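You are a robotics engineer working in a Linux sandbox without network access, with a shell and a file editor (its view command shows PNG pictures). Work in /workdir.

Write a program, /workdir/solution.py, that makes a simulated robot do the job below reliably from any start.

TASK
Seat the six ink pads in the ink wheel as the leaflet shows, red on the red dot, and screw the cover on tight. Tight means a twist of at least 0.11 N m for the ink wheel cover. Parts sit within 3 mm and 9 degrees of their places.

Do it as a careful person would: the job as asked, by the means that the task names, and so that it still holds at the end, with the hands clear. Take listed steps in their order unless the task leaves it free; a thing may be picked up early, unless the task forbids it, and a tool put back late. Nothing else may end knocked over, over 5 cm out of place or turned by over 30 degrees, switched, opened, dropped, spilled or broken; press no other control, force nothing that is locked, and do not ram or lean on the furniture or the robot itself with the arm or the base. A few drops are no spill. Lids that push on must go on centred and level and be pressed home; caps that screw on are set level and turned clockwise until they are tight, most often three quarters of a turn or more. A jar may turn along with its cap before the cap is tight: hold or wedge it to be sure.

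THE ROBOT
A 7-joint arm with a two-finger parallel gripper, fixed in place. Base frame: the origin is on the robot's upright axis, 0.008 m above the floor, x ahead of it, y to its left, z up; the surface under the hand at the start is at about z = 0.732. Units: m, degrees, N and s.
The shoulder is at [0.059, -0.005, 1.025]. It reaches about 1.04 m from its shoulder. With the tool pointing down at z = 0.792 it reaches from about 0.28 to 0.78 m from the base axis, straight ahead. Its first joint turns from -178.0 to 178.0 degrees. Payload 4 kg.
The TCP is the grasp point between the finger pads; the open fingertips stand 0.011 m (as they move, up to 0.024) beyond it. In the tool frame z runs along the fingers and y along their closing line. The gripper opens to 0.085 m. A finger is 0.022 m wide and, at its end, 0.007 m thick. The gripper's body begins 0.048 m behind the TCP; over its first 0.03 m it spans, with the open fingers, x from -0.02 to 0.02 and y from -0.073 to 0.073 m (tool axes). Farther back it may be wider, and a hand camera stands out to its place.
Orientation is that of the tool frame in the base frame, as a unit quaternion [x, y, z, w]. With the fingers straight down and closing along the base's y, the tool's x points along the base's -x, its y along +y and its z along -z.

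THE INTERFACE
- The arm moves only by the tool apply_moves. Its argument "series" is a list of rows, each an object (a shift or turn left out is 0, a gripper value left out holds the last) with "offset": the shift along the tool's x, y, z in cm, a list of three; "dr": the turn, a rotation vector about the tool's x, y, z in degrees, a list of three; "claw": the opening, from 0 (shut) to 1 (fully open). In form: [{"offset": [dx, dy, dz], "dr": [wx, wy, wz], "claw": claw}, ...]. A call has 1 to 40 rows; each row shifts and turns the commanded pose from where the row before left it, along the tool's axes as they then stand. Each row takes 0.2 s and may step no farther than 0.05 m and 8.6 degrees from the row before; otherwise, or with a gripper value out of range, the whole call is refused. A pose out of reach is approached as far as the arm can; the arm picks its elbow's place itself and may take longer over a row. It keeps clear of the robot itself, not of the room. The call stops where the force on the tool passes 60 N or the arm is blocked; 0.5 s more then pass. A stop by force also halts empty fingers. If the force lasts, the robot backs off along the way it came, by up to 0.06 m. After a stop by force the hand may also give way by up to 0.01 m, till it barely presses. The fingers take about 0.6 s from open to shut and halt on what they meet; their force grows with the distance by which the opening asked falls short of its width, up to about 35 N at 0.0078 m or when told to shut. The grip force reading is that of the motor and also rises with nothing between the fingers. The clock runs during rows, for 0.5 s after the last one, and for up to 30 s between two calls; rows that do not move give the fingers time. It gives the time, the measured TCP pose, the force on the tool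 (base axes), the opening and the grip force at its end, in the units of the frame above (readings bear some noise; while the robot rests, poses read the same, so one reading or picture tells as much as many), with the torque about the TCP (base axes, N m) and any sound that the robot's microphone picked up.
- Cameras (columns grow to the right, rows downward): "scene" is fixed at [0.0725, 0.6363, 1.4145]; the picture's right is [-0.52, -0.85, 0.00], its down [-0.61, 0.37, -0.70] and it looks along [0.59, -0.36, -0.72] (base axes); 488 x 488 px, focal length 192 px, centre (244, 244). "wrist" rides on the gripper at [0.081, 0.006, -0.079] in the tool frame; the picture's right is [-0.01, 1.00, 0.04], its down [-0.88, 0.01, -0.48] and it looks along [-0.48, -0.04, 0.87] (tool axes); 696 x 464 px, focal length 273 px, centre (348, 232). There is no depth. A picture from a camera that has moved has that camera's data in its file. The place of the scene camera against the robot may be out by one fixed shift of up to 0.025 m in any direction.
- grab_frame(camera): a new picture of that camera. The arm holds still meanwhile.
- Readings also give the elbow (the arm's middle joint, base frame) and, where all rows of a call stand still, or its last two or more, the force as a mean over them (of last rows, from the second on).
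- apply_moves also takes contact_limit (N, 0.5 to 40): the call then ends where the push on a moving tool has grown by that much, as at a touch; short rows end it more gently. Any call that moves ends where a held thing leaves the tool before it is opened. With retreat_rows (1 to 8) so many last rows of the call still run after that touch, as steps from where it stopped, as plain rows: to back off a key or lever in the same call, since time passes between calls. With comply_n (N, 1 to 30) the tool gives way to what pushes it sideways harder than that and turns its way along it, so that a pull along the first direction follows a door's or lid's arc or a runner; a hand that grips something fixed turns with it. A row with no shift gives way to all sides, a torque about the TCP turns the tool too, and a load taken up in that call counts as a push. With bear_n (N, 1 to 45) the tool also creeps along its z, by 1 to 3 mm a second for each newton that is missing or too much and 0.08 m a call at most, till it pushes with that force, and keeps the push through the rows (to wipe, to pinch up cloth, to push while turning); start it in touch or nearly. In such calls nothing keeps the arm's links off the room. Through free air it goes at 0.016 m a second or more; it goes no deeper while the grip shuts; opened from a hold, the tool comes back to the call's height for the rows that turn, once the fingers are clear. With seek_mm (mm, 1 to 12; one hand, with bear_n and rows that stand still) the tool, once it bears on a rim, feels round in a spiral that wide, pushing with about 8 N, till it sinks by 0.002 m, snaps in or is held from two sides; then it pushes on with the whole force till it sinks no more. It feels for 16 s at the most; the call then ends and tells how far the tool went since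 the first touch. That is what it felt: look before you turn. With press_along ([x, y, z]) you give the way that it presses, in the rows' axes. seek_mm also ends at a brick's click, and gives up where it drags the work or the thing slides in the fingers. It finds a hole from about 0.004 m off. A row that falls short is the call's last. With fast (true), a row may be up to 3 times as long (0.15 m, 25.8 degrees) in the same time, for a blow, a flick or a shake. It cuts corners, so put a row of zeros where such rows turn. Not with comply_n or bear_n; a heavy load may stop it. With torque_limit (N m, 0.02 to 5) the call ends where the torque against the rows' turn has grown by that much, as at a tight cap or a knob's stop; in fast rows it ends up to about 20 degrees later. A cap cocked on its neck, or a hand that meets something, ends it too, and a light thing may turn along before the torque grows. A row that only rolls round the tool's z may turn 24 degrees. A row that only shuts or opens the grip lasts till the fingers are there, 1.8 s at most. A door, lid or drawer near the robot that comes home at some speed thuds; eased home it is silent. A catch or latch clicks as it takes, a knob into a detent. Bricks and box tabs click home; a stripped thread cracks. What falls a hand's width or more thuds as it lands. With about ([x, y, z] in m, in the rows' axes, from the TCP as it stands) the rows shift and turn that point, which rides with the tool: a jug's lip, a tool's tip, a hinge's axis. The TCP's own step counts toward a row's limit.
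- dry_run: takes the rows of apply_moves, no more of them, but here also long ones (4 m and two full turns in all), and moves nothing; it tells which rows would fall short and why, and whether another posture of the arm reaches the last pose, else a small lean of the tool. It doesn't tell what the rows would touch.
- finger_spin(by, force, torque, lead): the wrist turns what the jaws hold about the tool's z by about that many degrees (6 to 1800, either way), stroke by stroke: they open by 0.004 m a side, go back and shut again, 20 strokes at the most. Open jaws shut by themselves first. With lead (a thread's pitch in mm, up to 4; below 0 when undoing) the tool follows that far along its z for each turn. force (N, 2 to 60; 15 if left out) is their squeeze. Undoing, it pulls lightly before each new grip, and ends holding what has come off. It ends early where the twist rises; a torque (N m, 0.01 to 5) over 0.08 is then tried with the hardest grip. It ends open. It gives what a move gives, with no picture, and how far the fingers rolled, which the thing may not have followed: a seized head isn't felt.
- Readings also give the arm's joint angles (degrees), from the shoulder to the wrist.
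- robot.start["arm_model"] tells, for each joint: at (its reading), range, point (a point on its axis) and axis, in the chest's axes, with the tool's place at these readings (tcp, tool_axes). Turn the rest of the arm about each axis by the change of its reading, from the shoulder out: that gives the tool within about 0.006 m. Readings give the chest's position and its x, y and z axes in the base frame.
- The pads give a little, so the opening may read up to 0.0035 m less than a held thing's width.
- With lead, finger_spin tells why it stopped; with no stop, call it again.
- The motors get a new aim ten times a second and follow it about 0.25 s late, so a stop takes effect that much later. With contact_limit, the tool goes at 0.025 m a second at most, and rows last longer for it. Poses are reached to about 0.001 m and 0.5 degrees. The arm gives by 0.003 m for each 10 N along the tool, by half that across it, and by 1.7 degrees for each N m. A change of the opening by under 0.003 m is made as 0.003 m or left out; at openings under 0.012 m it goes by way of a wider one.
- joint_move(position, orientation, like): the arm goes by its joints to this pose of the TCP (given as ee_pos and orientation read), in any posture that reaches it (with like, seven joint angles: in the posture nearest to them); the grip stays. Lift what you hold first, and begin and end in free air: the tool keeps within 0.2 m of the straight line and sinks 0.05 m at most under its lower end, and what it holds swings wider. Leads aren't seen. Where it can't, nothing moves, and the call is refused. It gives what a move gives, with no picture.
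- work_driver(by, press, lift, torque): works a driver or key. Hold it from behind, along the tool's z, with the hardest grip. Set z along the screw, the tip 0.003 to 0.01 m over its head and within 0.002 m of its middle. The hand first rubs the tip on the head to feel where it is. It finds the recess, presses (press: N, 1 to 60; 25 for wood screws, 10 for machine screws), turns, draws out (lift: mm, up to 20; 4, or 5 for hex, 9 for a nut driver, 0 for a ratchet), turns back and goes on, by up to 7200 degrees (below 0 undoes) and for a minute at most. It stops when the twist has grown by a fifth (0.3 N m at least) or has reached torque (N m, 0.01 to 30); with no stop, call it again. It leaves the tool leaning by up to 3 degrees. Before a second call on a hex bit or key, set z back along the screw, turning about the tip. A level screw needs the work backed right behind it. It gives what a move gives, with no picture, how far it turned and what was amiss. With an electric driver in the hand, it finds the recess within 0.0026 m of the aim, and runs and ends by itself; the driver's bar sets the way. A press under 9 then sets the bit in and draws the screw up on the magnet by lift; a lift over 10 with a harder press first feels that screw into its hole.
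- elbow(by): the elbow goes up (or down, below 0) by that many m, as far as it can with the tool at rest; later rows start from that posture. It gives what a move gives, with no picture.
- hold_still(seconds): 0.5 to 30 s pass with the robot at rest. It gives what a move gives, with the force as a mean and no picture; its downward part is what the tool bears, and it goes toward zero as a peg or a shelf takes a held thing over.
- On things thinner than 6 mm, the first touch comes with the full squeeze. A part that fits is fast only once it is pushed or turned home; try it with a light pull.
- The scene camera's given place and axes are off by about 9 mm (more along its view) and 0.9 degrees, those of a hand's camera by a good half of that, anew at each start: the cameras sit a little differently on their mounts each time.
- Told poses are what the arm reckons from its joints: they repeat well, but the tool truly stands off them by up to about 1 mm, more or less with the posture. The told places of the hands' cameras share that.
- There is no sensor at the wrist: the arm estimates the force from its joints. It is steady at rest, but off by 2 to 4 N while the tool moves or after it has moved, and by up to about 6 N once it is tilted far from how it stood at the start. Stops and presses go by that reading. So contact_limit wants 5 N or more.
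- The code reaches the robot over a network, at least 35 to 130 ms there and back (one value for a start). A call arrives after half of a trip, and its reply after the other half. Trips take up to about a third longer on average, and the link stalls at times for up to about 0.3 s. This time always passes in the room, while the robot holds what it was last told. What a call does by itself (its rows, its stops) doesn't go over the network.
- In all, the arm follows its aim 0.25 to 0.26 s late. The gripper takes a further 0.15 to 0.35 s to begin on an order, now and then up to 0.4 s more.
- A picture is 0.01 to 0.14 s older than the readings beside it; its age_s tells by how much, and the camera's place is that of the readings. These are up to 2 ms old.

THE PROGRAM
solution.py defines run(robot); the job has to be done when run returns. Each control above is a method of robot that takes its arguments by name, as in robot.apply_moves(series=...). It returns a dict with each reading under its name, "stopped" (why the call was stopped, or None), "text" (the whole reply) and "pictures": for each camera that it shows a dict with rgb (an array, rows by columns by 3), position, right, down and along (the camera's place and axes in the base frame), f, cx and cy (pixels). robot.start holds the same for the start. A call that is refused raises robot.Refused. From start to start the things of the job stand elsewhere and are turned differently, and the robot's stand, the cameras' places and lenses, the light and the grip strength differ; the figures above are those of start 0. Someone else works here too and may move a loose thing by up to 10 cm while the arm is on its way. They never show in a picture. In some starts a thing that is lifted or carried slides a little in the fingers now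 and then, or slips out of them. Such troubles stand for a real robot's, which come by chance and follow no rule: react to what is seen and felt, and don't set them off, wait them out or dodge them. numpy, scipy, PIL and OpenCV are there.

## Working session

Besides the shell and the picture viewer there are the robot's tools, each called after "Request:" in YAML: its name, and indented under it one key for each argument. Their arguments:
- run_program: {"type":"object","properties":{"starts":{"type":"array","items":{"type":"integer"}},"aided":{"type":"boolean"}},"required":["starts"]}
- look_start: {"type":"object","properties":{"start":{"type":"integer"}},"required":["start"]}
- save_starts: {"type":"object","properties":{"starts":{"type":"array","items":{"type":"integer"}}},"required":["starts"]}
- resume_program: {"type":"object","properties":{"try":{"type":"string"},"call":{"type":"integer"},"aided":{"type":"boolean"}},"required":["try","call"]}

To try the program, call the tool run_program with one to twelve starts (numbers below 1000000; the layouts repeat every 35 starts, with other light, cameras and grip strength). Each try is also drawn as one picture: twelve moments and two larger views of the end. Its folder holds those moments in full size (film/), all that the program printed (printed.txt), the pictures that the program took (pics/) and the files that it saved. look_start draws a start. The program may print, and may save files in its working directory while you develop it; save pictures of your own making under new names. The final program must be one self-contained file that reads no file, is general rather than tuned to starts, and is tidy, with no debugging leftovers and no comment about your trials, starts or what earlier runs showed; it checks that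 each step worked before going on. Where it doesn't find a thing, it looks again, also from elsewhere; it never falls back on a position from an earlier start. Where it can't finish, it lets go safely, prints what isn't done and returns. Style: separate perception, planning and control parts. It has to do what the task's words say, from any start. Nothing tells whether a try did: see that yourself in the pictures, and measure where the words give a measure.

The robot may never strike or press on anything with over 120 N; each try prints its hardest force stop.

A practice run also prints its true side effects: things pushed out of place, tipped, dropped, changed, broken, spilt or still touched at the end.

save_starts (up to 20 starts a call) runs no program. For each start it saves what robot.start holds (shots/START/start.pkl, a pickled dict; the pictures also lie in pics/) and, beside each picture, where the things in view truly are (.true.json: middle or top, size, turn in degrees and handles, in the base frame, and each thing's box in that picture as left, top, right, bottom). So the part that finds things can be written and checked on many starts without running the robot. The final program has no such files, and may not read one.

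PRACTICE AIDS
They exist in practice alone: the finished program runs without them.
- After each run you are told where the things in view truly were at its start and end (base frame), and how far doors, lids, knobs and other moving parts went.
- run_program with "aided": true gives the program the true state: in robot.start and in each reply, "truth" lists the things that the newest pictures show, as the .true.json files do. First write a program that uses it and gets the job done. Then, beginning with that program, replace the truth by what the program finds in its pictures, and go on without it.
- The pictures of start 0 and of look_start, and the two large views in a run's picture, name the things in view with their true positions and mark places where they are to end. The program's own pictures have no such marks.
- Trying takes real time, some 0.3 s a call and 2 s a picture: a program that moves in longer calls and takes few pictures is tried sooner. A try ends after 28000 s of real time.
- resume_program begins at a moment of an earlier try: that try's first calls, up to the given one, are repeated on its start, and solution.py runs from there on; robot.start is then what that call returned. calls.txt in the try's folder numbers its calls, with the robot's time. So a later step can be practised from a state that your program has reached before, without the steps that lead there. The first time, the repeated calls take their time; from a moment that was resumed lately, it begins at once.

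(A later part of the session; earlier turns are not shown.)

```bash
cd /workdir && wc -l src/*.py dev/*.py && cat src/0_head.py src/1_geometry.py src/2_views.py
```

```text
   18 src/0_head.py
  197 src/1_geometry.py
  142 src/2_views.py
  178 src/3_wheel.py
  139 src/4_table.py
  176 src/5_fit.py
   88 src/6_kinematics.py
  202 src/7_planning.py
  338 src/8_arm.py
  110 src/9_job.py
   46 dev/collect.py
   25 dev/rec.py
   46 dev/trace.py
 1705 total
"""Seat six ink pads in the ink wheel as its leaflet shows, then screw the cover on.

The file has five parts: geometry, perception, planning, control and the job itself.
Lengths are in metres and angles in degrees. The parts' sizes are given at nominal
scale; their true scale is measured on the wheel.
"""
import itertools
from collections import Counter
from dataclasses import dataclass, field, replace
from functools import cached_property, lru_cache

import cv2
import numpy as np
from scipy import ndimage
from scipy.optimize import least_squares, linear_sum_assignment
from scipy.spatial import ConvexHull
from scipy.spatial.transform import Rotation

# =====================================================================================
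# Geometry
# =====================================================================================

UP = np.array([0.0, 0.0, 1.0])
TABLE_HINT = 0.732          # rough height of the table, only to begin the search

WHEEL_RADIUS = 0.086
PLATE_HEIGHT = 0.0118
POCKET_DISTANCE = 0.0555    # from the stud to the middle of a pocket's round end
POCKET_WALL = 0.006
DOT_RADIUS = 0.0087
STUD_HEIGHT = 0.032         # above the plate

MAT_HEIGHT = 0.0065
CLUTTER_HEIGHT = 0.032      # of the other kit's tallest parts
STAND_SLOPE = 1.75          # rise of a leaflet for each unit that it leans back

PAD_RADIUS = 0.015
PAD_TIP = 0.026
PAD_BODY = 0.0158
PAD_HEIGHT = 0.020
PAD_MIDDLE = np.array([-0.002, 0.0, 0.010])

COVER_HEIGHT = 0.027
KNOB_RADIUS = 0.0148
KNOB_FOOT = 0.032
KNOB_TOP = 0.0466
KNOB_MIDDLE = np.array([0.0, 0.0, 0.039])
THREAD_PITCH_MM = 1.25
THREAD_DEPTH = 0.003

MAX_OPENING = 0.085
CAMERA_IN_TOOL = (0.081, 0.006, -0.079)


def wrap(angle):
    return (angle + 180.0) % 360.0 - 180.0


def bearing(vector):
    return float(np.degrees(np.arctan2(vector[1], vector[0])))


def direction(angle):
    """Level unit vector(s) with this bearing."""
    a = np.radians(angle)
    return np.stack([np.cos(a), np.sin(a), np.zeros_like(a)], axis=-1)


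def circle(radius, count):
    return radius * direction(np.arange(count) * 360.0 / count)


def unit(vector):
    return vector / np.maximum(np.linalg.norm(vector, axis=-1, keepdims=True), 1e-12)


def level_distance(a, b):
    return np.linalg.norm(np.asarray(a)[..., :2] - np.asarray(b)[..., :2], axis=-1)


def at_height(point, z):
    return np.array([point[0], point[1], z])


def rotation(vector):
    """Rotation matrix of a rotation vector in degrees."""
    return cv2.Rodrigues(np.radians(np.asarray(vector, float)))[0]


def rotation_vector(matrix):
    return Rotation.from_matrix(matrix).as_rotvec(degrees=True)


def angle_between(a, b):
    return float(np.degrees(np.arctan2(np.linalg.norm(np.cross(a, b)), np.dot(a, b))))


def swing(a, b):
    """Rotation vector of the shortest turn from a to b."""
    return unit(np.cross(a, b)) * angle_between(a, b)


class Pose:
    """A rigid frame: axes in the columns of R, origin at p."""

    def __init__(self, p=(0.0, 0.0, 0.0), R=None):
        self.p = np.array(p, float)
        self.R = np.eye(3) if R is None else np.array(R, float)

    def __matmul__(self, other):
        return Pose(self.p + self.R @ other.p, self.R @ other.R)

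    def inverse(self):
        return Pose(-self.R.T @ self.p, self.R.T)

    def apply(self, points):
        return np.asarray(points) @ self.R.T + self.p

    def local(self, points):
        return (np.asarray(points) - self.p) @ self.R

    def shifted(self, offset):
        return Pose(self.p + offset, self.R)

    def at_height(self, z):
        return Pose(at_height(self.p, z), self.R)

    def nudged(self, step):
        """Moved along its own axes by step[:3] millimetres and step[3:] degrees."""
        return self @ Pose(np.asarray(step[:3]) / 1000.0, rotation(step[3:6]))

    @property
    def yaw(self):
        return bearing(self.R[:, 0])

    @property
    def tilt(self):
        return angle_between(self.R[:, 2], UP)


def upright(point, yaw):
    return Pose(point, rotation(UP * yaw))


def prism(outline, levels):
    """Corners of a convex solid: the outline at each (shrink, height) level."""
    return np.vstack([outline * shrink + UP * z for shrink, z in levels])


def pad_outline():
    """A pad's frame has its origin under the round end's middle, the tip toward -x."""
    return np.vstack([PAD_RADIUS * direction(np.arange(-120.0, 121.0, 30.0)), [-PAD_TIP, 0.0, 0.0]])


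def pad_solid(scale):
    return scale * prism(pad_outline(), [(1.0, 0.0012), (1.005, PAD_BODY), (0.88, PAD_HEIGHT - 0.0012)])


def knob_solid(scale):
    """The cover's frame has its origin in the middle of its lower rim."""
    outline = circle(KNOB_RADIUS, 12)
    return scale * prism(outline, [(1.0, KNOB_FOOT), (1.0, KNOB_TOP - 0.0012), (0.92, KNOB_TOP)])


def tip_reach(opening):
    """How far the fingertips stand beyond the TCP at this opening."""
    return float(np.sqrt(0.057 ** 2 - (opening / 2 - 0.005) ** 2)) - 0.033


def box(xs, ys, zs):
    return np.array(list(itertools.product(xs, ys, zs)))


def finger_solids(opening):
    """Convex solids, in the tool's frame, that enclose both fingers."""
    half, tip = opening / 2, tip_reach(opening)
    finger = [
        box((-0.011, 0.011), (half, half + 0.0075), (tip - 0.038, tip)),
        np.vstack([box((-0.008, 0.008), (half + 0.007, half + 0.013), (tip - 0.006,)),
                   box((-0.008, 0.008), (half + 0.007, half + 0.016), (tip - 0.038,))]),
        np.vstack([box((-0.0135, 0.0135), (half, half + 0.020), (tip - 0.038,)),
                   box((-0.020, 0.020), (0.0, half + 0.045), (tip - 0.075,))])]
    return finger + [solid * (1, -1, 1) for solid in finger]


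@dataclass(frozen=True)
class Wheel:
    """The wheel: the middle of its plate's top, the red dot's bearing and the kit's scale."""
    centre: np.ndarray
    yaw: float
    scale: float

    @property
    def radius(self):
        return WHEEL_RADIUS * self.scale

    @property
    def mat_z(self):
        return self.centre[2] - PLATE_HEIGHT * self.scale

    @property
    def table_z(self):
        return self.mat_z - MAT_HEIGHT

    @property
    def levels(self):
        """The heights at which a thing can lie flat."""
        return self.table_z, self.mat_z, self.centre[2]

    def seat(self, slot):
        """A seated pad's pose; slots count clockwise from the red dot."""
        yaw = self.yaw - 60.0 * slot
        return upright(self.centre + POCKET_DISTANCE * self.scale * direction(yaw), yaw)


# =====================================================================================
# Perception
# =====================================================================================

@dataclass(frozen=True)
class Calibration:
    """A camera's mounting error (mm and degrees, in its own axes) and its white balance."""
    mount_error: tuple = (0.0,) * 6
    gains: tuple = (1.0,) * 3


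class View:
    """One picture, with its camera's pose and, for the hand's camera, the hand's state."""

    def __init__(self, picture, tool=None, opening=None, calibration=Calibration()):
        axes = np.column_stack([picture["right"], picture["down"], picture["along"]])
        self.told = Pose(picture["position"], Rotation.from_matrix(axes).as_matrix())
        self.raw = np.asarray(picture["rgb"], np.uint8)
        self.f = picture["f"]
        self.middle = np.array([picture["cx"], picture["cy"]]) - 0.5
        self.tool, self.opening = tool, opening
        self.correct(calibration)

    def correct(self, calibration):
        """Set the true colours and camera pose, and mark the pixels that the fingers leave free."""
        self.rgb = np.minimum(self.raw * np.float32(calibration.gains), np.float32(255.0))
        self.camera = self.told.nudged(calibration.mount_error)
        self.free = np.ones(self.raw.shape[:2], np.uint8)
        if self.tool is not None:
            self.hide(finger_solids(self.opening), self.tool)

    def hide(self, solids, pose):
        self.free &= 1 - cv2.dilate(self.silhouette(solids, pose), np.ones((5, 5), np.uint8))

    def project(self, points, camera=None):
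        local = (camera or self.camera).local(points)
        return self.f * local[..., :2] / np.maximum(local[..., 2:], 1e-3) + self.middle

    def on_plane(self, pixels, z, camera=None):
        """Where the rays through these pixels meet the level plane at z."""
        camera = camera or self.camera
        flat = (np.asarray(pixels, float) - self.middle) / self.f
        rays = np.concatenate([flat, np.ones_like(flat[..., :1])], axis=-1) @ camera.R.T
        return camera.p + rays * (z - camera.p[2]) / np.minimum(rays[..., 2:], -1e-3)

    def sample(self, pixels, image=None):
        """Values at a 2-D array of pixel places; zero outside the picture."""
        pixels = np.clip(pixels, -1e4, 1e4).astype(np.float32)
        return cv2.remap(self.rgb if image is None else image, pixels[..., 0], pixels[..., 1],
                         cv2.INTER_LINEAR)

    def shows(self, pixels):
        """Which pixels lie within the picture and clear of the fingers."""
        rows, columns = self.free.shape
        x, y = np.moveaxis(np.rint(np.clip(pixels, -1, 1e4)).astype(int), -1, 0)
        within = (x >= 1) & (x < columns - 1) & (y >= 1) & (y < rows - 1)
        return within & (self.free[y.clip(0, rows - 1), x.clip(0, columns - 1)] > 0)

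    def detail(self, points):
        """How well the ground is seen at these points: better from near and from above."""
        sight = self.camera.p - points
        return sight[..., 2] ** 2 / (sight ** 2).sum(axis=-1) ** 2

    def silhouette(self, solids, pose):
        mask = np.zeros(self.rgb.shape[:2], np.uint8)
        for solid in solids:
            corners = np.clip(self.project(pose.apply(solid)), -2e3, 2e3)
            cv2.fillConvexPoly(mask, cv2.convexHull(np.rint(corners * 16).astype(np.int32)), 1,
                               shift=4)
        return mask


class Chart:
    """A square, level grid onto which views are redrawn as if seen from straight above."""

    def __init__(self, centre, half, step):
        self.step = step
        self.size = int(round(2 * half / step)) + 1
        self.corner = np.asarray(centre) - (half, half, 0.0)
        self.points = self.point(np.dstack(np.meshgrid(*[np.arange(self.size)] * 2)))

    def point(self, cells):
        cells = np.asarray(cells, float)
        return self.corner + self.step * np.concatenate([cells, 0 * cells[..., :1]], axis=-1)

    def cell(self, points):
        cells = np.rint((np.asarray(points)[..., :2] - self.corner[:2]) / self.step)
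        return cells.astype(int).clip(0, self.size - 1)

    def read(self, image, points):
        cells = self.cell(points)
        return image[cells[..., 1], cells[..., 0]]

    def draw(self, view):
        """The view's colours on the grid, and which cells it shows."""
        pixels = view.project(self.points)
        return view.sample(pixels), view.shows(pixels)

    def disc(self, radius):
        size = 2 * int(round(radius / self.step)) + 1
        return cv2.getStructuringElement(cv2.MORPH_ELLIPSE, (size, size))


def peaks(score, spacing, least, count):
    """The highest local maxima of an image as (value, (column, row)), best first."""
    score, found = score.astype(np.float32), []
    while len(found) < count:
        _, best, _, cell = cv2.minMaxLoc(score)
        if best < least:
            break
        found.append((best, cell))
        cv2.circle(score, cell, int(spacing), float(least) - 1.0, -1)
    return found


# ---- colours ------------------------------------------------------------------------

HUES = {"red": 0.0, "orange": 21.0, "yellow": 49.0, "green": 132.0, "blue": 225.0, "purple": 263.0}
BOARD_HUE = 210.0


def tint(rgb):
    """Colours as complex numbers whose angle is the hue and whose size is the saturation."""
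    primaries = np.exp(2j * np.pi * np.arange(3) / 3).astype(np.complex64)
    return rgb @ primaries / (rgb.max(axis=-1) + 8.0)


def inkiness(rgb, colour):
    """From 0 to 1, how much each colour has this tint."""
    turned = tint(rgb) / colour
    return np.float32(np.clip(turned.real - 1.5 * abs(turned.imag), 0.0, 1.0))


def darkness(rgb):
    return -np.log(rgb.max(axis=-1) + 5.0)


def hue_misses(tints, shift=0.0):
    """Degrees by which each tint (columns) misses each ink's hue (rows)."""
    return abs(wrap(np.angle(tints, deg=True) - shift - np.array(list(HUES.values()))[:, None]))
```

```bash
cd /workdir && cat src/7_planning.py src/9_job.py
```

```text
COVER = "cover"


@dataclass
class Scene:
    """What is known of the table."""
    wheel: Wheel = None
    stands: Stands = None
    order: tuple = None
    tints: dict = None
    poses: dict = field(default_factory=dict)     # of each ink's pad and of the cover
    held: str = None
    clutter: np.ndarray = field(default_factory=lambda: np.zeros((0, 3)))

    def solid(self, name):
        return (knob_solid if name == COVER else pad_solid)(self.wheel.scale)

    def likeness(self, name, view):
        return darkness(view.rgb) if name == COVER else inkiness(view.rgb, self.tints[name])

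    def middle(self, name):
        return self.poses[name].apply(self.wheel.scale * (KNOB_MIDDLE if name == COVER else PAD_MIDDLE))

    def seat(self, ink):
        return self.wheel.seat(self.order.index(ink))

    def is_seated(self, ink):
        miss = self.seat(ink).inverse() @ self.poses[ink]
        return (np.linalg.norm(miss.apply(PAD_MIDDLE) - PAD_MIDDLE) < 0.0022
                and np.linalg.norm(rotation_vector(miss.R)) < 6.5)

    def obstacles(self, without=None):
        """Points on all that stands on the table, but for one ink's pad or the cover."""
        scale = self.wheel.scale
        rings = np.vstack([circle(WHEEL_RADIUS * share, int(120 * share)) for share in (1.0, 0.8, 0.6, 0.4)])
        post = prism(circle(0.006, 8), [(1.0, 0.012), (1.0, 0.022), (0.5, STUD_HEIGHT)])
        wheel = np.vstack([rings, post])
        parts = [self.clutter, upright(self.wheel.centre, self.wheel.yaw).apply(scale * wheel)]
        corners = pad_outline()
        edge = np.vstack([corners + share * (np.roll(corners, 1, axis=0) - corners) for share in (0.0, 0.33, 0.67)])
        pad = scale * prism(edge, [(1.0, 0.0), (1.0, 0.008), (1.0, PAD_BODY), (0.88, PAD_HEIGHT)])
        cover = np.vstack([scale * (rings + COVER_HEIGHT * UP), knob_solid(scale)])
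        parts += [pose.apply(cover if name == COVER else pad) for name, pose in self.poses.items() if name != without]
        if self.stands:
            parts.append(self.stands.points - 0.008 * self.stands.frame.R[:, 0])
        return np.vstack(parts)


@lru_cache(maxsize=None)
def hand_faces(opening_mm):
    """The bounding planes of each convex part of the hand, the wrist and the cameras."""
    solids = finger_solids(opening_mm / 1000) + [
        box((-0.02, 0.02), (-0.073, 0.073), (-0.09, -0.048)),
        box((-0.08, 0.112), (-0.047, 0.047), (-0.17, -0.06)),
        prism(circle(0.05, 8), [(1.0, -0.08), (1.0, -0.36)])]
    return [np.unique(ConvexHull(solid).equations.round(6), axis=0) for solid in solids]


def clearance(pose, opening, obstacles):
    """The least distance from the hand to the obstacle points, up to 0.03."""
    points = pose.local(obstacles)
    points = points[(abs(points - (0.016, 0.0, -0.16)) < (0.13, 0.11, 0.22)).all(axis=1)]
    return min((faces[:, :3] @ points.T + faces[:, 3:]).max(axis=0).min(initial=0.03)
               for faces in hand_faces(round(1000 * opening)))


def way_up(pose):
    """The steepest way in which the fingers can slide off what stands between them."""
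    return unit(UP - pose.R[2, 1] * pose.R[:, 1])


def lowest_finger(pose, opening):
    return pose.apply(np.vstack(finger_solids(opening)))[:, 2].min()


@dataclass
class Grip:
    """A way to hold a thing: the tool's pose in the thing's frame before and after the fingers shut.

    The two differ where the fingers come in askew and set the thing straight as they shut.
    """
    reach: Pose
    hold: Pose
    width: float
    cost: float

    @property
    def opening(self):
        return self.width + 0.010


def make_grip(heading, pitch, askew, width, tips_z, cost):
    """A grip across a thing's axis, pitched about the closing line, the fingers' lowest edge at tips_z."""
    contact = Pose((-0.005 * np.clip(pitch / 20, -1, 1), 0.0, tip_reach(width) - 0.004)).inverse()
    turned = hand_pose((0.0, 0.0, 0.0), heading).nudged((0, 0, 0, 0, pitch, 0))
    turned = turned.shifted(UP * (tips_z - lowest_finger(turned @ contact, width)))
    return Grip(turned.nudged((0, 0, 0, askew, 0, 0)) @ contact, turned @ contact, width,
                cost + abs(pitch) / 20 + abs(askew) / 4)


def pad_grips(scale, tips_z):
    """Grips on two parallel faces are best; those on a long side or end to end serve at need."""
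    ways = ([(heading, 0.0291, 0.0) for heading in (15, -15, 165, -165)]
            + [(heading, 0.0299, 1.5) for heading in (35, -35, 145, -145)]
            + [(heading, PAD_RADIUS + PAD_TIP, 4.0) for heading in (90, -90)])
    for (heading, width, cost), pitch, askew in itertools.product(ways, range(-50, 51, 5), (0, -6, 6, -12, 12)):
        grip = make_grip(heading, pitch, askew, scale * width, tips_z, cost)
        shift = scale * np.array([(PAD_RADIUS - PAD_TIP) / 2 * (abs(heading) == 90), 0.0, 0.0])
        yield replace(grip, reach=grip.reach.shifted(shift), hold=grip.hold.shifted(shift))


def knob_grips(scale):
    width = 2 * KNOB_RADIUS * scale * np.cos(np.radians(15))
    return [make_grip(heading, pitch, 0, width, scale * COVER_HEIGHT + 0.0035, 0.0)
            for heading in range(15, 360, 30) for pitch in range(-45, 46, 5)]


class Planner:
    """Chooses poses and paths that the arm can take without touching anything."""

    def __init__(self, kinematics, scene):
        self.kinematics, self.scene = kinematics, scene

    def vantage(self, place, roll, height, ahead, aside=0.0, tilt=0.0, lean=0.0):
        """A pose that looks at a place; tilted sideways and leant toward the arm about that place."""
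        heading, azimuth = self.kinematics.heading(place, roll), self.kinematics.azimuth(place)
        pose = hand_pose(UP * height + ahead * direction(heading) + aside * direction(heading + 90.0), heading)
        turn = rotation(tilt * direction(azimuth) + lean * direction(azimuth - 90.0))
        return self.kinematics.within_reach(Pose(place, turn) @ pose, place)

    def usable(self, poses, opening):
        obstacles = self.scene.obstacles()
        return [pose for pose in poses
                if self.kinematics.comfortable(pose) and clearance(pose, opening, obstacles) > 0.01]

    def overview(self, turn):
        """Poses high over the table round the wheel; each turn brings others."""
        shoulder, centre = self.kinematics.shoulder, self.scene.wheel.centre
        rounds = [[(18, 0.04, 90), (14, 0.08, 130), (0, 0.06, 150), (-22, 0.08, 150), (-30, 0.10, 90), (-15, 0.20, 45)],
                  [(-40, 0.12, 140), (-20, 0.04, 100), (-25, 0.22, 60), (-5, 0.10, 0), (15, 0.20, -45),
                   (25, 0.06, -100), (5, 0.04, -140), (-15, 0.08, -150)]]
        poses = []
        for swung, nearer, roll in rounds[turn % 2]:
            outward = direction(self.kinematics.azimuth(centre) + swung * (1 + 0.2 * (turn // 2 % 3)))
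            place = at_height(shoulder + (level_distance(centre, shoulder) - nearer) * outward, centre[2])
            poses.append(self.vantage(place, roll, 0.2, 0.04))
        return self.usable(poses, 0.0)

    def close_ups(self, place, opening, start):
        """Three poses that show a place from near and from sides as different as there is room for."""
        height = max(0.075, self.scene.wheel.mat_z + 0.09 - place[2])
        poses = self.usable([self.vantage(place, roll, height, ahead, lean=lean) for roll in range(-150, 151, 30)
                             for ahead, lean in ((-0.035, 0), (0.02, 0), (0.03, 20), (0.03, -15))], opening)
        if len(poses) < 3:
            return poses
        sights = unit(np.array([pose.apply(CAMERA_IN_TOOL) for pose in poses]) - place)
        triples = np.array(list(itertools.combinations(range(len(poses)), 3)))
        a, b, c = sights[triples.T]
        leans = np.array([angle_between(pose.R[:, 2], -UP) for pose in poses])
        chosen = [poses[k] for k in triples[(abs(np.cross(b - a, c - a)[:, 2]) - 0.004 * leans[triples].sum(axis=1)).argmax()]]
        first, last = (abs(self.kinematics.roll(pose) - self.kinematics.roll(start)) for pose in chosen[::2])
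        return chosen if first < last else chosen[::-1]

    def route(self, start, goal, opening, step):
        """A path between two poses in free air, which backs off the stands and rises as it has to."""
        obstacles = self.scene.obstacles(without=self.scene.held)
        away = 0.4 * UP - self.scene.stands.frame.R[:, 0] if self.scene.stands else UP
        wanted = min(0.008, clearance(start, opening, obstacles), clearance(goal, opening, obstacles)) - 0.001
        routes = []
        for detour in (0.0, 0.04, 0.08, 0.12, 0.17):
            stops = [start, start.shifted(detour * away), goal.shifted(detour * away), goal] if detour else [start, goal]
            poses = [pose for a, b in zip(stops, stops[1:]) for pose in self.kinematics.path(a, b, step)]
            room = min(clearance(pose, opening, obstacles) for pose in poses)
            if room >= wanted:
                return poses
            routes.append((room, poses))
        return max(routes, key=lambda route: route[0])[1]

    def strain(self, pose, opening, obstacles):
        """What it costs to come down to this pose; infinite where it can't be done."""
        above = pose.shifted(0.06 * UP)
        if (not self.kinematics.comfortable(pose) or not self.kinematics.comfortable(above) or pose.R[2, 2] > -0.55
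                or lowest_finger(pose, opening) < self.scene.wheel.table_z + 0.002):
            return np.inf
        room = min(clearance(stop, opening, obstacles) for stop in (pose, pose.shifted(0.015 * way_up(pose))))
        return (max(0.0, 0.006 - room) / 0.003) ** 2 + max(0.0, abs(self.kinematics.roll(pose)) - 130) / 30

    def transfer(self, name, grips, source, targets):
        """The cheapest (cost, grip, target) that takes a thing from its pose to one of the targets."""
        obstacles = self.scene.obstacles(without=name)
        best = np.inf, None, None
        for grip in sorted(grips, key=lambda grip: grip.cost):
            if grip.cost >= best[0]:
                break
            cost = grip.cost + self.strain(source @ grip.reach, grip.opening, obstacles)
            for target in targets if cost < best[0] else ():
                total = cost + self.strain(target @ grip.hold, grip.opening, obstacles)
                if total < best[0]:
                    best = total, grip, target
        return best


# =====================================================================================
# The job
# =====================================================================================

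class Job:
    def __init__(self, robot):
        self.arm, self.scene = Arm(robot), Scene()
        self.planner = Planner(self.arm.kinematics, self.scene)
        self.scout = Scout(self.arm, self.scene)
        self.hand = Hand(self.arm, self.scene, self.scout)

    def persist(self, what, step, tries):
        """Repeat a step till it reports that its aim is met."""
        for _ in range(tries):
            try:
                if step():
                    return
            except Setback as setback:
                print(f"{what}: {setback}; trying again")
                if self.scene.wheel:
                    self.hand.let_go()
        raise Failure(f"{what} did not succeed")

    def seat_pad(self, ink):
        arm, scene, hand = self.arm, self.scene, self.hand
        self.scout.locate(ink)
        if scene.is_seated(ink):
            return True
        grips = pad_grips(scene.wheel.scale, POCKET_WALL * scene.wheel.scale + 0.0018)
        _, grip, _ = self.planner.transfer(ink, grips, scene.poses[ink], [scene.seat(ink)])
        if grip is None:
            raise Failure("no grip")
        hand.pick(ink, grip)
        hand.carry(scene.seat(ink))
        arm.move((scene.seat(ink) @ hand.grip.hold).shifted(0.034 * UP), rest=2)
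        view = arm.look()
        hand.check_hold(view)
        if not self.scout.wheel_is_there(view):
            print("wheel not seen")
        goal = scene.seat(ink) @ hand.grip.hold
        along = unit(np.cross(goal.R[:, 1], UP))
        gap = hand.lower(scene.seat(ink), (0.02, 0.011))
        for shift in (1, -1):
            if gap > 0.003:
                gap = hand.lower(scene.seat(ink).shifted(0.0014 * shift * along), (gap + 0.003,))
        hand.release()
        scene.poses[ink] = scene.seat(ink)
        return self.scout.is_there(ink, arm.look())

    def cover_gap(self):
        """How far the cover is from being screwed down; None if it isn't on the stud."""
        cover, centre = self.scene.poses[COVER], self.scene.wheel.centre
        gap = cover.p[2] - centre[2]
        on = level_distance(self.scene.middle(COVER), centre) < 0.002 and gap < THREAD_DEPTH + 0.0025 and cover.tilt < 6
        return gap if on else None

    def set_cover(self):
        arm, scene, hand = self.arm, self.scene, self.hand
        self.scout.locate(COVER)
        if self.cover_gap() is not None:
            return True
        targets = [upright(scene.wheel.centre + THREAD_DEPTH * UP, yaw) for yaw in range(0, 360, 30)]
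        _, grip, target = self.planner.transfer(COVER, knob_grips(scene.wheel.scale), scene.poses[COVER], targets)
        hand.pick(COVER, grip)
        hand.carry(target)
        view = arm.look()
        hand.check_hold(view)
        if not self.scout.wheel_is_there(view):
            print("wheel not seen")
        gap = hand.lower(upright(scene.wheel.centre + THREAD_DEPTH * UP, target.yaw), (0.03, 0.02, 0.011))
        hand.release()
        return False

    def tighten(self):
        arm, scene = self.arm, self.scene
        scale, kinematics = scene.wheel.scale, self.arm.kinematics
        cover = upright(at_height(scene.wheel.centre, scene.poses[COVER].p[2]), scene.poses[COVER].yaw)
        grip = min((grip for grip in knob_grips(scale) if grip.cost == 0), key=lambda grip: abs(kinematics.roll(cover @ grip.hold) - 30))
        goal = cover @ grip.hold
        self.hand.travel(goal.shifted(0.04 * UP))
        arm.grip(grip.opening)
        arm.move(goal, step=0.004, contact_limit=8)
        for _ in range(3):
            if arm.spin(1000, 0.2):
                break
        arm.grip(0.0)
        for _ in range(12):
            arm.follow([arm.aim.nudged((0, 0, 0, 0, 0, 1.0))], rest=1)
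            if arm.twist > 0.3:
                break
        arm.grip(grip.opening + 0.006)
        self.hand.rise()
        self.scout.locate(COVER)
        return True

    def work(self):
        self.persist("measuring the wheel", lambda: self.scout.measure_wheel() or True, 4)
        self.persist("finding the parts", lambda: self.scout.take_stock() or True, 3)
        for ink in self.scene.order:
            self.persist(f"seating the {ink} pad", lambda: self.seat_pad(ink), 8)
        self.persist("setting the cover on", self.set_cover, 6)
        self.persist("tightening the cover", self.tighten, 3)


def run(robot):
    job = Job(robot)
    try:
        job.work()
    except (Failure, Setback, robot.Refused) as trouble:
        print(f"Not finished: {trouble}.")
```

```bash
cd /workdir && cat src/8_arm.py
```

```text
# =====================================================================================
# Control
# =====================================================================================

class Failure(Exception):
    """The job can't go on."""


class Setback(Exception):
    """A step went wrong, but can be tried again."""


class Arm:
    """Moves the hand to poses and keeps track of the pose that it was last told."""

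    def __init__(self, robot):
        self.robot = robot
        self.kinematics = Kinematics(robot.start)
        self.reading = robot.start
        self.aim = self.pose
        self.calibration = Calibration()

    @property
    def pose(self):
        return Pose(self.reading["ee_pos"], Rotation.from_quat(self.reading["orientation"]).as_matrix())

    @property
    def opening(self):
        return self.reading["width"]

    @property
    def twist(self):
        """The torque against a clockwise turn, seen from above."""
        return self.reading["wrist_torque"][2]

    def look(self):
        picture = self.robot.grab_frame(camera="wrist")["pictures"]["wrist"]
        return View(picture, self.pose, self.opening, self.calibration)

    def follow(self, poses, rest=0, **limits):
        """Go through the poses and rest for some rows; False if the arm was stopped on the way."""
        poses = list(poses) + [poses[-1]] * rest
        for first in range(0, len(poses), 40):
            rows = []
            for pose in poses[first:first + 40]:
                step = self.aim.inverse() @ pose
                rows.append({"offset": np.round(100 * step.p, 5).tolist(),
                             "dr": np.round(rotation_vector(step.R), 4).tolist()})
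                self.aim = pose
            self.reading = self.robot.apply_moves(series=rows, **limits)
            if self.reading["stopped"] or np.linalg.norm(self.pose.p - self.aim.p) > 0.006:
                self.aim = self.pose
                return False
        return True

    def move(self, goal, step=0.01, rest=1, **limits):
        if not self.follow(self.kinematics.path(self.aim, goal, step), rest, **limits):
            raise Setback(self.reading["stopped"] or "the arm fell short")

    def feel(self, goal, force=6.0):
        """Creep toward the goal; True if the hand met something."""
        return not self.follow(self.kinematics.path(self.aim, goal, 0.0015), contact_limit=force)

    def straighten(self, goal):
        """Go to a pose in free air by the joints, ending with the elbow up."""
        self.reading = self.robot.joint_move(position=goal.p.tolist(),
                                             orientation=Rotation.from_matrix(goal.R).as_quat().tolist(),
                                             like=self.kinematics.joints(goal).tolist())
        self.aim = self.pose if self.reading["stopped"] else goal

    def grip(self, opening):
        self.reading = self.robot.apply_moves(series=[{"claw": min(1.0, float(opening) / MAX_OPENING)}])

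    def spin(self, degrees, torque):
        """Screw what stands between the fingers down; True once the twist has risen to the torque."""
        self.reading = self.robot.finger_spin(by=degrees, force=30, torque=torque, lead=THREAD_PITCH_MM)
        self.aim = self.pose
        return bool(self.reading["stopped"])


class Worker:
    """The arm, with what it takes to get about over the table."""

    def __init__(self, arm, scene):
        self.arm, self.scene = arm, scene
        self.kinematics = arm.kinematics
        self.planner = Planner(arm.kinematics, scene)

    def travel(self, goal, step=0.035, rest=1):
        if not self.arm.follow(self.planner.route(self.arm.aim, goal, self.arm.opening, step), rest):
            raise Setback(self.arm.reading["stopped"] or "the arm fell short")

    def rise(self):
        """Lift the empty hand clear of all that stands on the table."""
        aim = self.arm.aim
        lift = self.scene.wheel.mat_z + 0.072 - lowest_finger(aim, self.arm.opening)
        if lift > 0:
            self.arm.move(aim.shifted(lift * way_up(aim) / way_up(aim)[2]), rest=2)


class Scout(Worker):
    """Takes the hand's camera round and keeps the scene up to date."""

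    LOOKING_OPENING = 0.065
    # Roll, height, ahead, aside and tilt of the views that pin down the camera and the wheel.
    HIGH_VIEWS = [(135, 0.22, 0.0, -0.1), (45, 0.22, 0.06, 0.06), (-45, 0.22, 0.03, 0.1), (-135, 0.22, -0.05)]
    LOW_VIEWS = [(-120, 0.1, 0.03, 0.07), (-60, 0.12, 0.03, 0.0, -20), (0, 0.1, 0.04, -0.05),
                 (60, 0.12, 0.03, 0.0, 20), (120, 0.1, 0.03, -0.07)]

    def __init__(self, arm, scene):
        super().__init__(arm, scene)
        self.overview = []
        self.turns = itertools.count()

    def look_from(self, pose):
        self.travel(pose, rest=2)
        return self.arm.look()

    def seek_wheel(self):
        """Turn to where the wheel seems to be, or else all round, till the hand's camera has it."""
        z = TABLE_HINT + MAT_HEIGHT + PLATE_HEIGHT + 0.006
        room = View(self.arm.robot.grab_frame(camera="scene")["pictures"]["scene"])
        hints = sorted(spot_wheel(room, z) + spot_wheel(self.arm.look(), z), key=lambda hint: -hint[0])
        for azimuth in [self.kinematics.azimuth(place) for _, place in hints] + [0, -50, -100, 50, 100]:
            point = at_height(self.kinematics.shoulder + 0.45 * direction(azimuth), z + 0.3)
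            self.arm.straighten(hand_pose(point, self.kinematics.heading(point, 120)))
            view = self.arm.look()
            for _, place in spot_wheel(view, z):
                rim = find_rim(view, place, WHEEL_RADIUS, 0.022)
                if rim and find_dot(view, rim) is not None:
                    return rim.centre
        raise Failure("the ink wheel was not found")

    def sight_wheel(self, centre, views):
        sightings = []
        for settings in views:
            view = self.look_from(self.planner.vantage(centre, *settings))
            self.overview.append(view)
            for guess in [centre] + [place for _, place in spot_wheel(view, centre[2])]:
                rim = find_rim(view, guess, WHEEL_RADIUS, 0.022)
                dot = rim and find_dot(view, rim)
                if dot is not None and level_distance(rim.centre, centre) < 0.05:
                    sightings.append((view, rim, view.project(dot)))
                    break
        if len(sightings) < 3:
            raise Setback("the wheel is not where it was")
        return sightings

    def touch_plate(self, wheel):
        """The plate's height, by a light touch in the nearest pocket."""
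        spot = min((wheel.seat(slot).p for slot in range(1, 6)), key=np.linalg.norm)
        floor = hand_pose(spot + tip_reach(0.0) * UP, self.kinematics.heading(spot, 120))
        self.travel(floor.shifted(0.06 * UP))
        self.arm.move(floor.shifted(0.01 * UP), step=0.005, contact_limit=10)
        touched = self.arm.feel(floor.shifted(-0.008 * UP), force=5)
        z = self.arm.pose.p[2] - tip_reach(0.0)
        self.arm.move(floor.shifted(0.09 * UP), step=0.02)
        if not touched or abs(z - wheel.centre[2]) > 0.004:
            raise Setback("the wheel's plate is not where it was seen")
        return z

    def measure_wheel(self):
        """Calibrate the hand's camera on the wheel, and the wheel by the camera and a touch."""
        def solve(plate_z=None):
            calibration, wheel, misfit = calibrate(sightings, plate_z)
            if misfit > 1.3:
                raise Setback("the views of the wheel disagree")
            return calibration, wheel

        self.arm.grip(0.0)
        self.overview = []
        sightings = self.sight_wheel(self.seek_wheel(), self.HIGH_VIEWS)
        self.arm.calibration, wheel = solve()
        sightings += self.sight_wheel(wheel.centre, self.LOW_VIEWS)
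        self.arm.calibration, self.scene.wheel = solve(self.touch_plate(solve()[1]))
        for view in self.overview:
            view.correct(self.arm.calibration)

    def look_over(self):
        self.arm.grip(0.0)
        return [self.look_from(pose) for pose in self.planner.overview(next(self.turns))]

    def charts(self, name, place, half, everywhere):
        """Charts at the height of the thing's middle: on the table and, if asked, on other things."""
        wheel = self.scene.wheel
        z = wheel.mat_z + wheel.scale * (0.036 if name == COVER else 0.009)
        rises = (0.0, 0.014, 0.028) if everywhere else (0.0,)
        return [Chart(at_height(place, z + rise), half, 0.003 if half > 0.2 else 0.002) for rise in rises]

    def identify(self, name, views, charts):
        """Poses, by name, of the cover or else of all pads on these charts."""
        scene = self.scene
        if name == COVER:
            pose = find_cover(views, charts, scene.wheel, scene.stands)
            return {COVER: pose} if pose else {}
        pads = find_pads(views, charts, scene.wheel, scene.stands)
        scene.tints = scene.tints or learn_inks(pads)
        return name_pads(pads, scene.tints) if scene.tints else {}

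    def take_stock(self):
        """Read the leaflet and find its stand, the six pads and the cover."""
        scene = self.scene
        scene.stands = find_stands(self.overview, scene.wheel)
        views = list(self.overview)
        for _ in range(5):
            fresh = self.look_over()
            self.overview += fresh
            scene.stands = find_stands(self.overview, scene.wheel)
            readings = Counter(filter(None, map(read_leaflet, self.overview)))
            if readings and max(readings.values()) >= max(2, 0.7 * sum(readings.values())):
                scene.order = max(readings, key=readings.get)
            for name in ("red", COVER) if scene.stands else ():
                scene.poses.update(self.identify(name, views + fresh, self.charts(name, scene.wheel.centre, 0.55, False)))
            if scene.order and len(scene.poses) == len(HUES) + 1:
                return
            views = fresh
        raise Failure("the leaflet could not be read" if scene.order is None else "not all parts were found")

    def search(self, name):
        """Look over the whole table for a thing that isn't where it was."""
        views = []
        for _ in range(3):
            views += self.look_over()
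            found = self.identify(name, views, self.charts(name, self.scene.wheel.centre, 0.6, True))
            self.scene.poses.update(found)
            if name in found:
                return
        raise Failure(f"the {name} part is nowhere to be seen")

    def is_there(self, name, view):
        """Whether the view shows the thing just where the scene has it."""
        scene = self.scene
        fit = settle(scene.solid(name), scene.poses[name], [(view, scene.likeness(name, view))], (2, 1), SLIDING)
        return fit.support > 0.55 and np.linalg.norm(fit.pose.p - scene.poses[name].p) < 0.0015

    def locate(self, name):
        """Find a thing's exact pose, and what stands round it, from close by."""
        scene = self.scene
        for _ in range(5):
            place = scene.middle(name)
            self.arm.grip(self.LOOKING_OPENING)
            views = [self.look_from(pose) for pose in self.planner.close_ups(place, self.LOOKING_OPENING, self.arm.aim)]
            found = self.identify(name, views, self.charts(name, place, 0.15, True)) if views else {}
            scene.poses.update(found)
            if name not in found:
                self.search(name)
            elif level_distance(scene.middle(name), place) < 0.02 and self.is_there(name, views[-1]):
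                pads = [pose for other, pose in scene.poses.items() if other != COVER]
                scene.clutter = find_clutter(self.overview + views, place, scene.wheel, pads)
                return
        raise Setback(f"the {name} part could not be made out")

    def wheel_is_there(self, view):
        """Follow the wheel by this view; False if it has gone too far for that."""
        wheel = refind_wheel(view, self.scene.wheel, 0.008)
        if wheel and (level_distance(wheel.centre, self.scene.wheel.centre) > 0.0007
                      or abs(wheel.yaw - self.scene.wheel.yaw) > 0.9):
            self.scene.wheel = wheel
        return wheel is not None


class Hand(Worker):
    """Picks things up, carries them and sets them down."""

    def __init__(self, arm, scene, scout):
        super().__init__(arm, scene)
        self.scout = scout
        self.grip = None

    def carrying_pose(self, thing, hold):
        """The tool's pose that holds a thing above this pose, clear of the stud and the knob."""
        return thing.at_height(self.scene.wheel.mat_z + 0.061) @ hold

    def pick(self, name, grip):
        arm, scene = self.arm, self.scene
        goal = scene.poses[name] @ grip.reach
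        self.travel(goal.shifted((scene.wheel.mat_z + 0.072 - lowest_finger(goal, grip.opening)) * way_up(goal)))
        arm.grip(grip.opening)
        arm.move(goal.shifted(0.035 * way_up(goal)), rest=2)
        if not self.scout.is_there(name, arm.look()):
            raise Setback(f"the {name} part has been moved")
        arm.follow(self.kinematics.path(arm.aim, goal, 0.003), rest=1, contact_limit=8)
        if np.linalg.norm(arm.pose.p - goal.p) > 0.003:
            raise Setback("the fingers met something")
        arm.grip(0.0)
        scene.held, self.grip = name, grip
        if abs(arm.opening - grip.width) > 0.004:
            raise Setback(f"the fingers missed the {name} part")
        miss = goal.local(arm.pose.p) * (1, 0, 1)
        self.grip = replace(grip, hold=grip.hold @ Pose(miss))
        self.check_hold(arm.look(), resting=True)

    def check_hold(self, view, resting=False):
        """See how the thing sits between the fingers now."""
        scene, name = self.scene, self.scene.held
        sight = view, scene.likeness(name, view), scene.solid(name), view.tool @ self.grip.hold.inverse()
        steady = fit_held(*sight, along=0.5 if resting else 0.15, deep=0.05, pitch=0.05)
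        slid = fit_held(*sight, along=1.0, deep=2.0, pitch=3.0)
        fit = slid if slid.support > steady.support + 0.15 else steady
        if fit.support < 0.4 or self.arm.opening < self.grip.width - 0.004:
            raise Setback(f"the {name} part is not held as it should be")
        self.grip = replace(self.grip, hold=fit.pose.inverse() @ view.tool)

    def carry(self, target):
        """Lift what is held and bring it high over the target."""
        self.arm.move(self.carrying_pose(self.arm.aim @ self.grip.hold.inverse(), self.grip.hold), rest=0)
        self.travel(self.carrying_pose(target, self.grip.hold), step=0.025, rest=2)

    def lower(self, target, heights):
        """Lower what is held, in steps that steer it true, till it bears; how far it is still up."""
        arm, goal, drift = self.arm, target @ self.grip.hold, np.zeros(3)
        for height in heights:
            arm.move(goal.shifted(height * UP - drift), step=0.004, contact_limit=10)
            drift += 0.7 * (arm.pose.p - goal.p) * (1, 1, 0)
        arm.feel(goal.shifted(-0.005 * UP - drift))
        return arm.pose.p[2] - goal.p[2]

    def release(self):
        """Open the fingers just enough and draw them off."""
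        if self.scene.held:
            self.scene.poses[self.scene.held] = self.arm.pose @ self.grip.hold.inverse()
            self.arm.grip(self.grip.opening)
            self.scene.held = None
        self.rise()

    def let_go(self):
        """After a setback: set down whatever is still held, and lift the hand clear."""
        scene = self.scene
        if scene.held and self.arm.opening > 0.015:
            thing = self.arm.aim @ self.grip.hold.inverse()
            self.arm.feel(thing.at_height(scene.wheel.table_z - 0.004) @ self.grip.hold)
        name = scene.held
        self.release()
        if name:
            pose = scene.poses[name]
            scene.poses[name] = pose.at_height(min(pose.p[2], scene.wheel.centre[2]))
```

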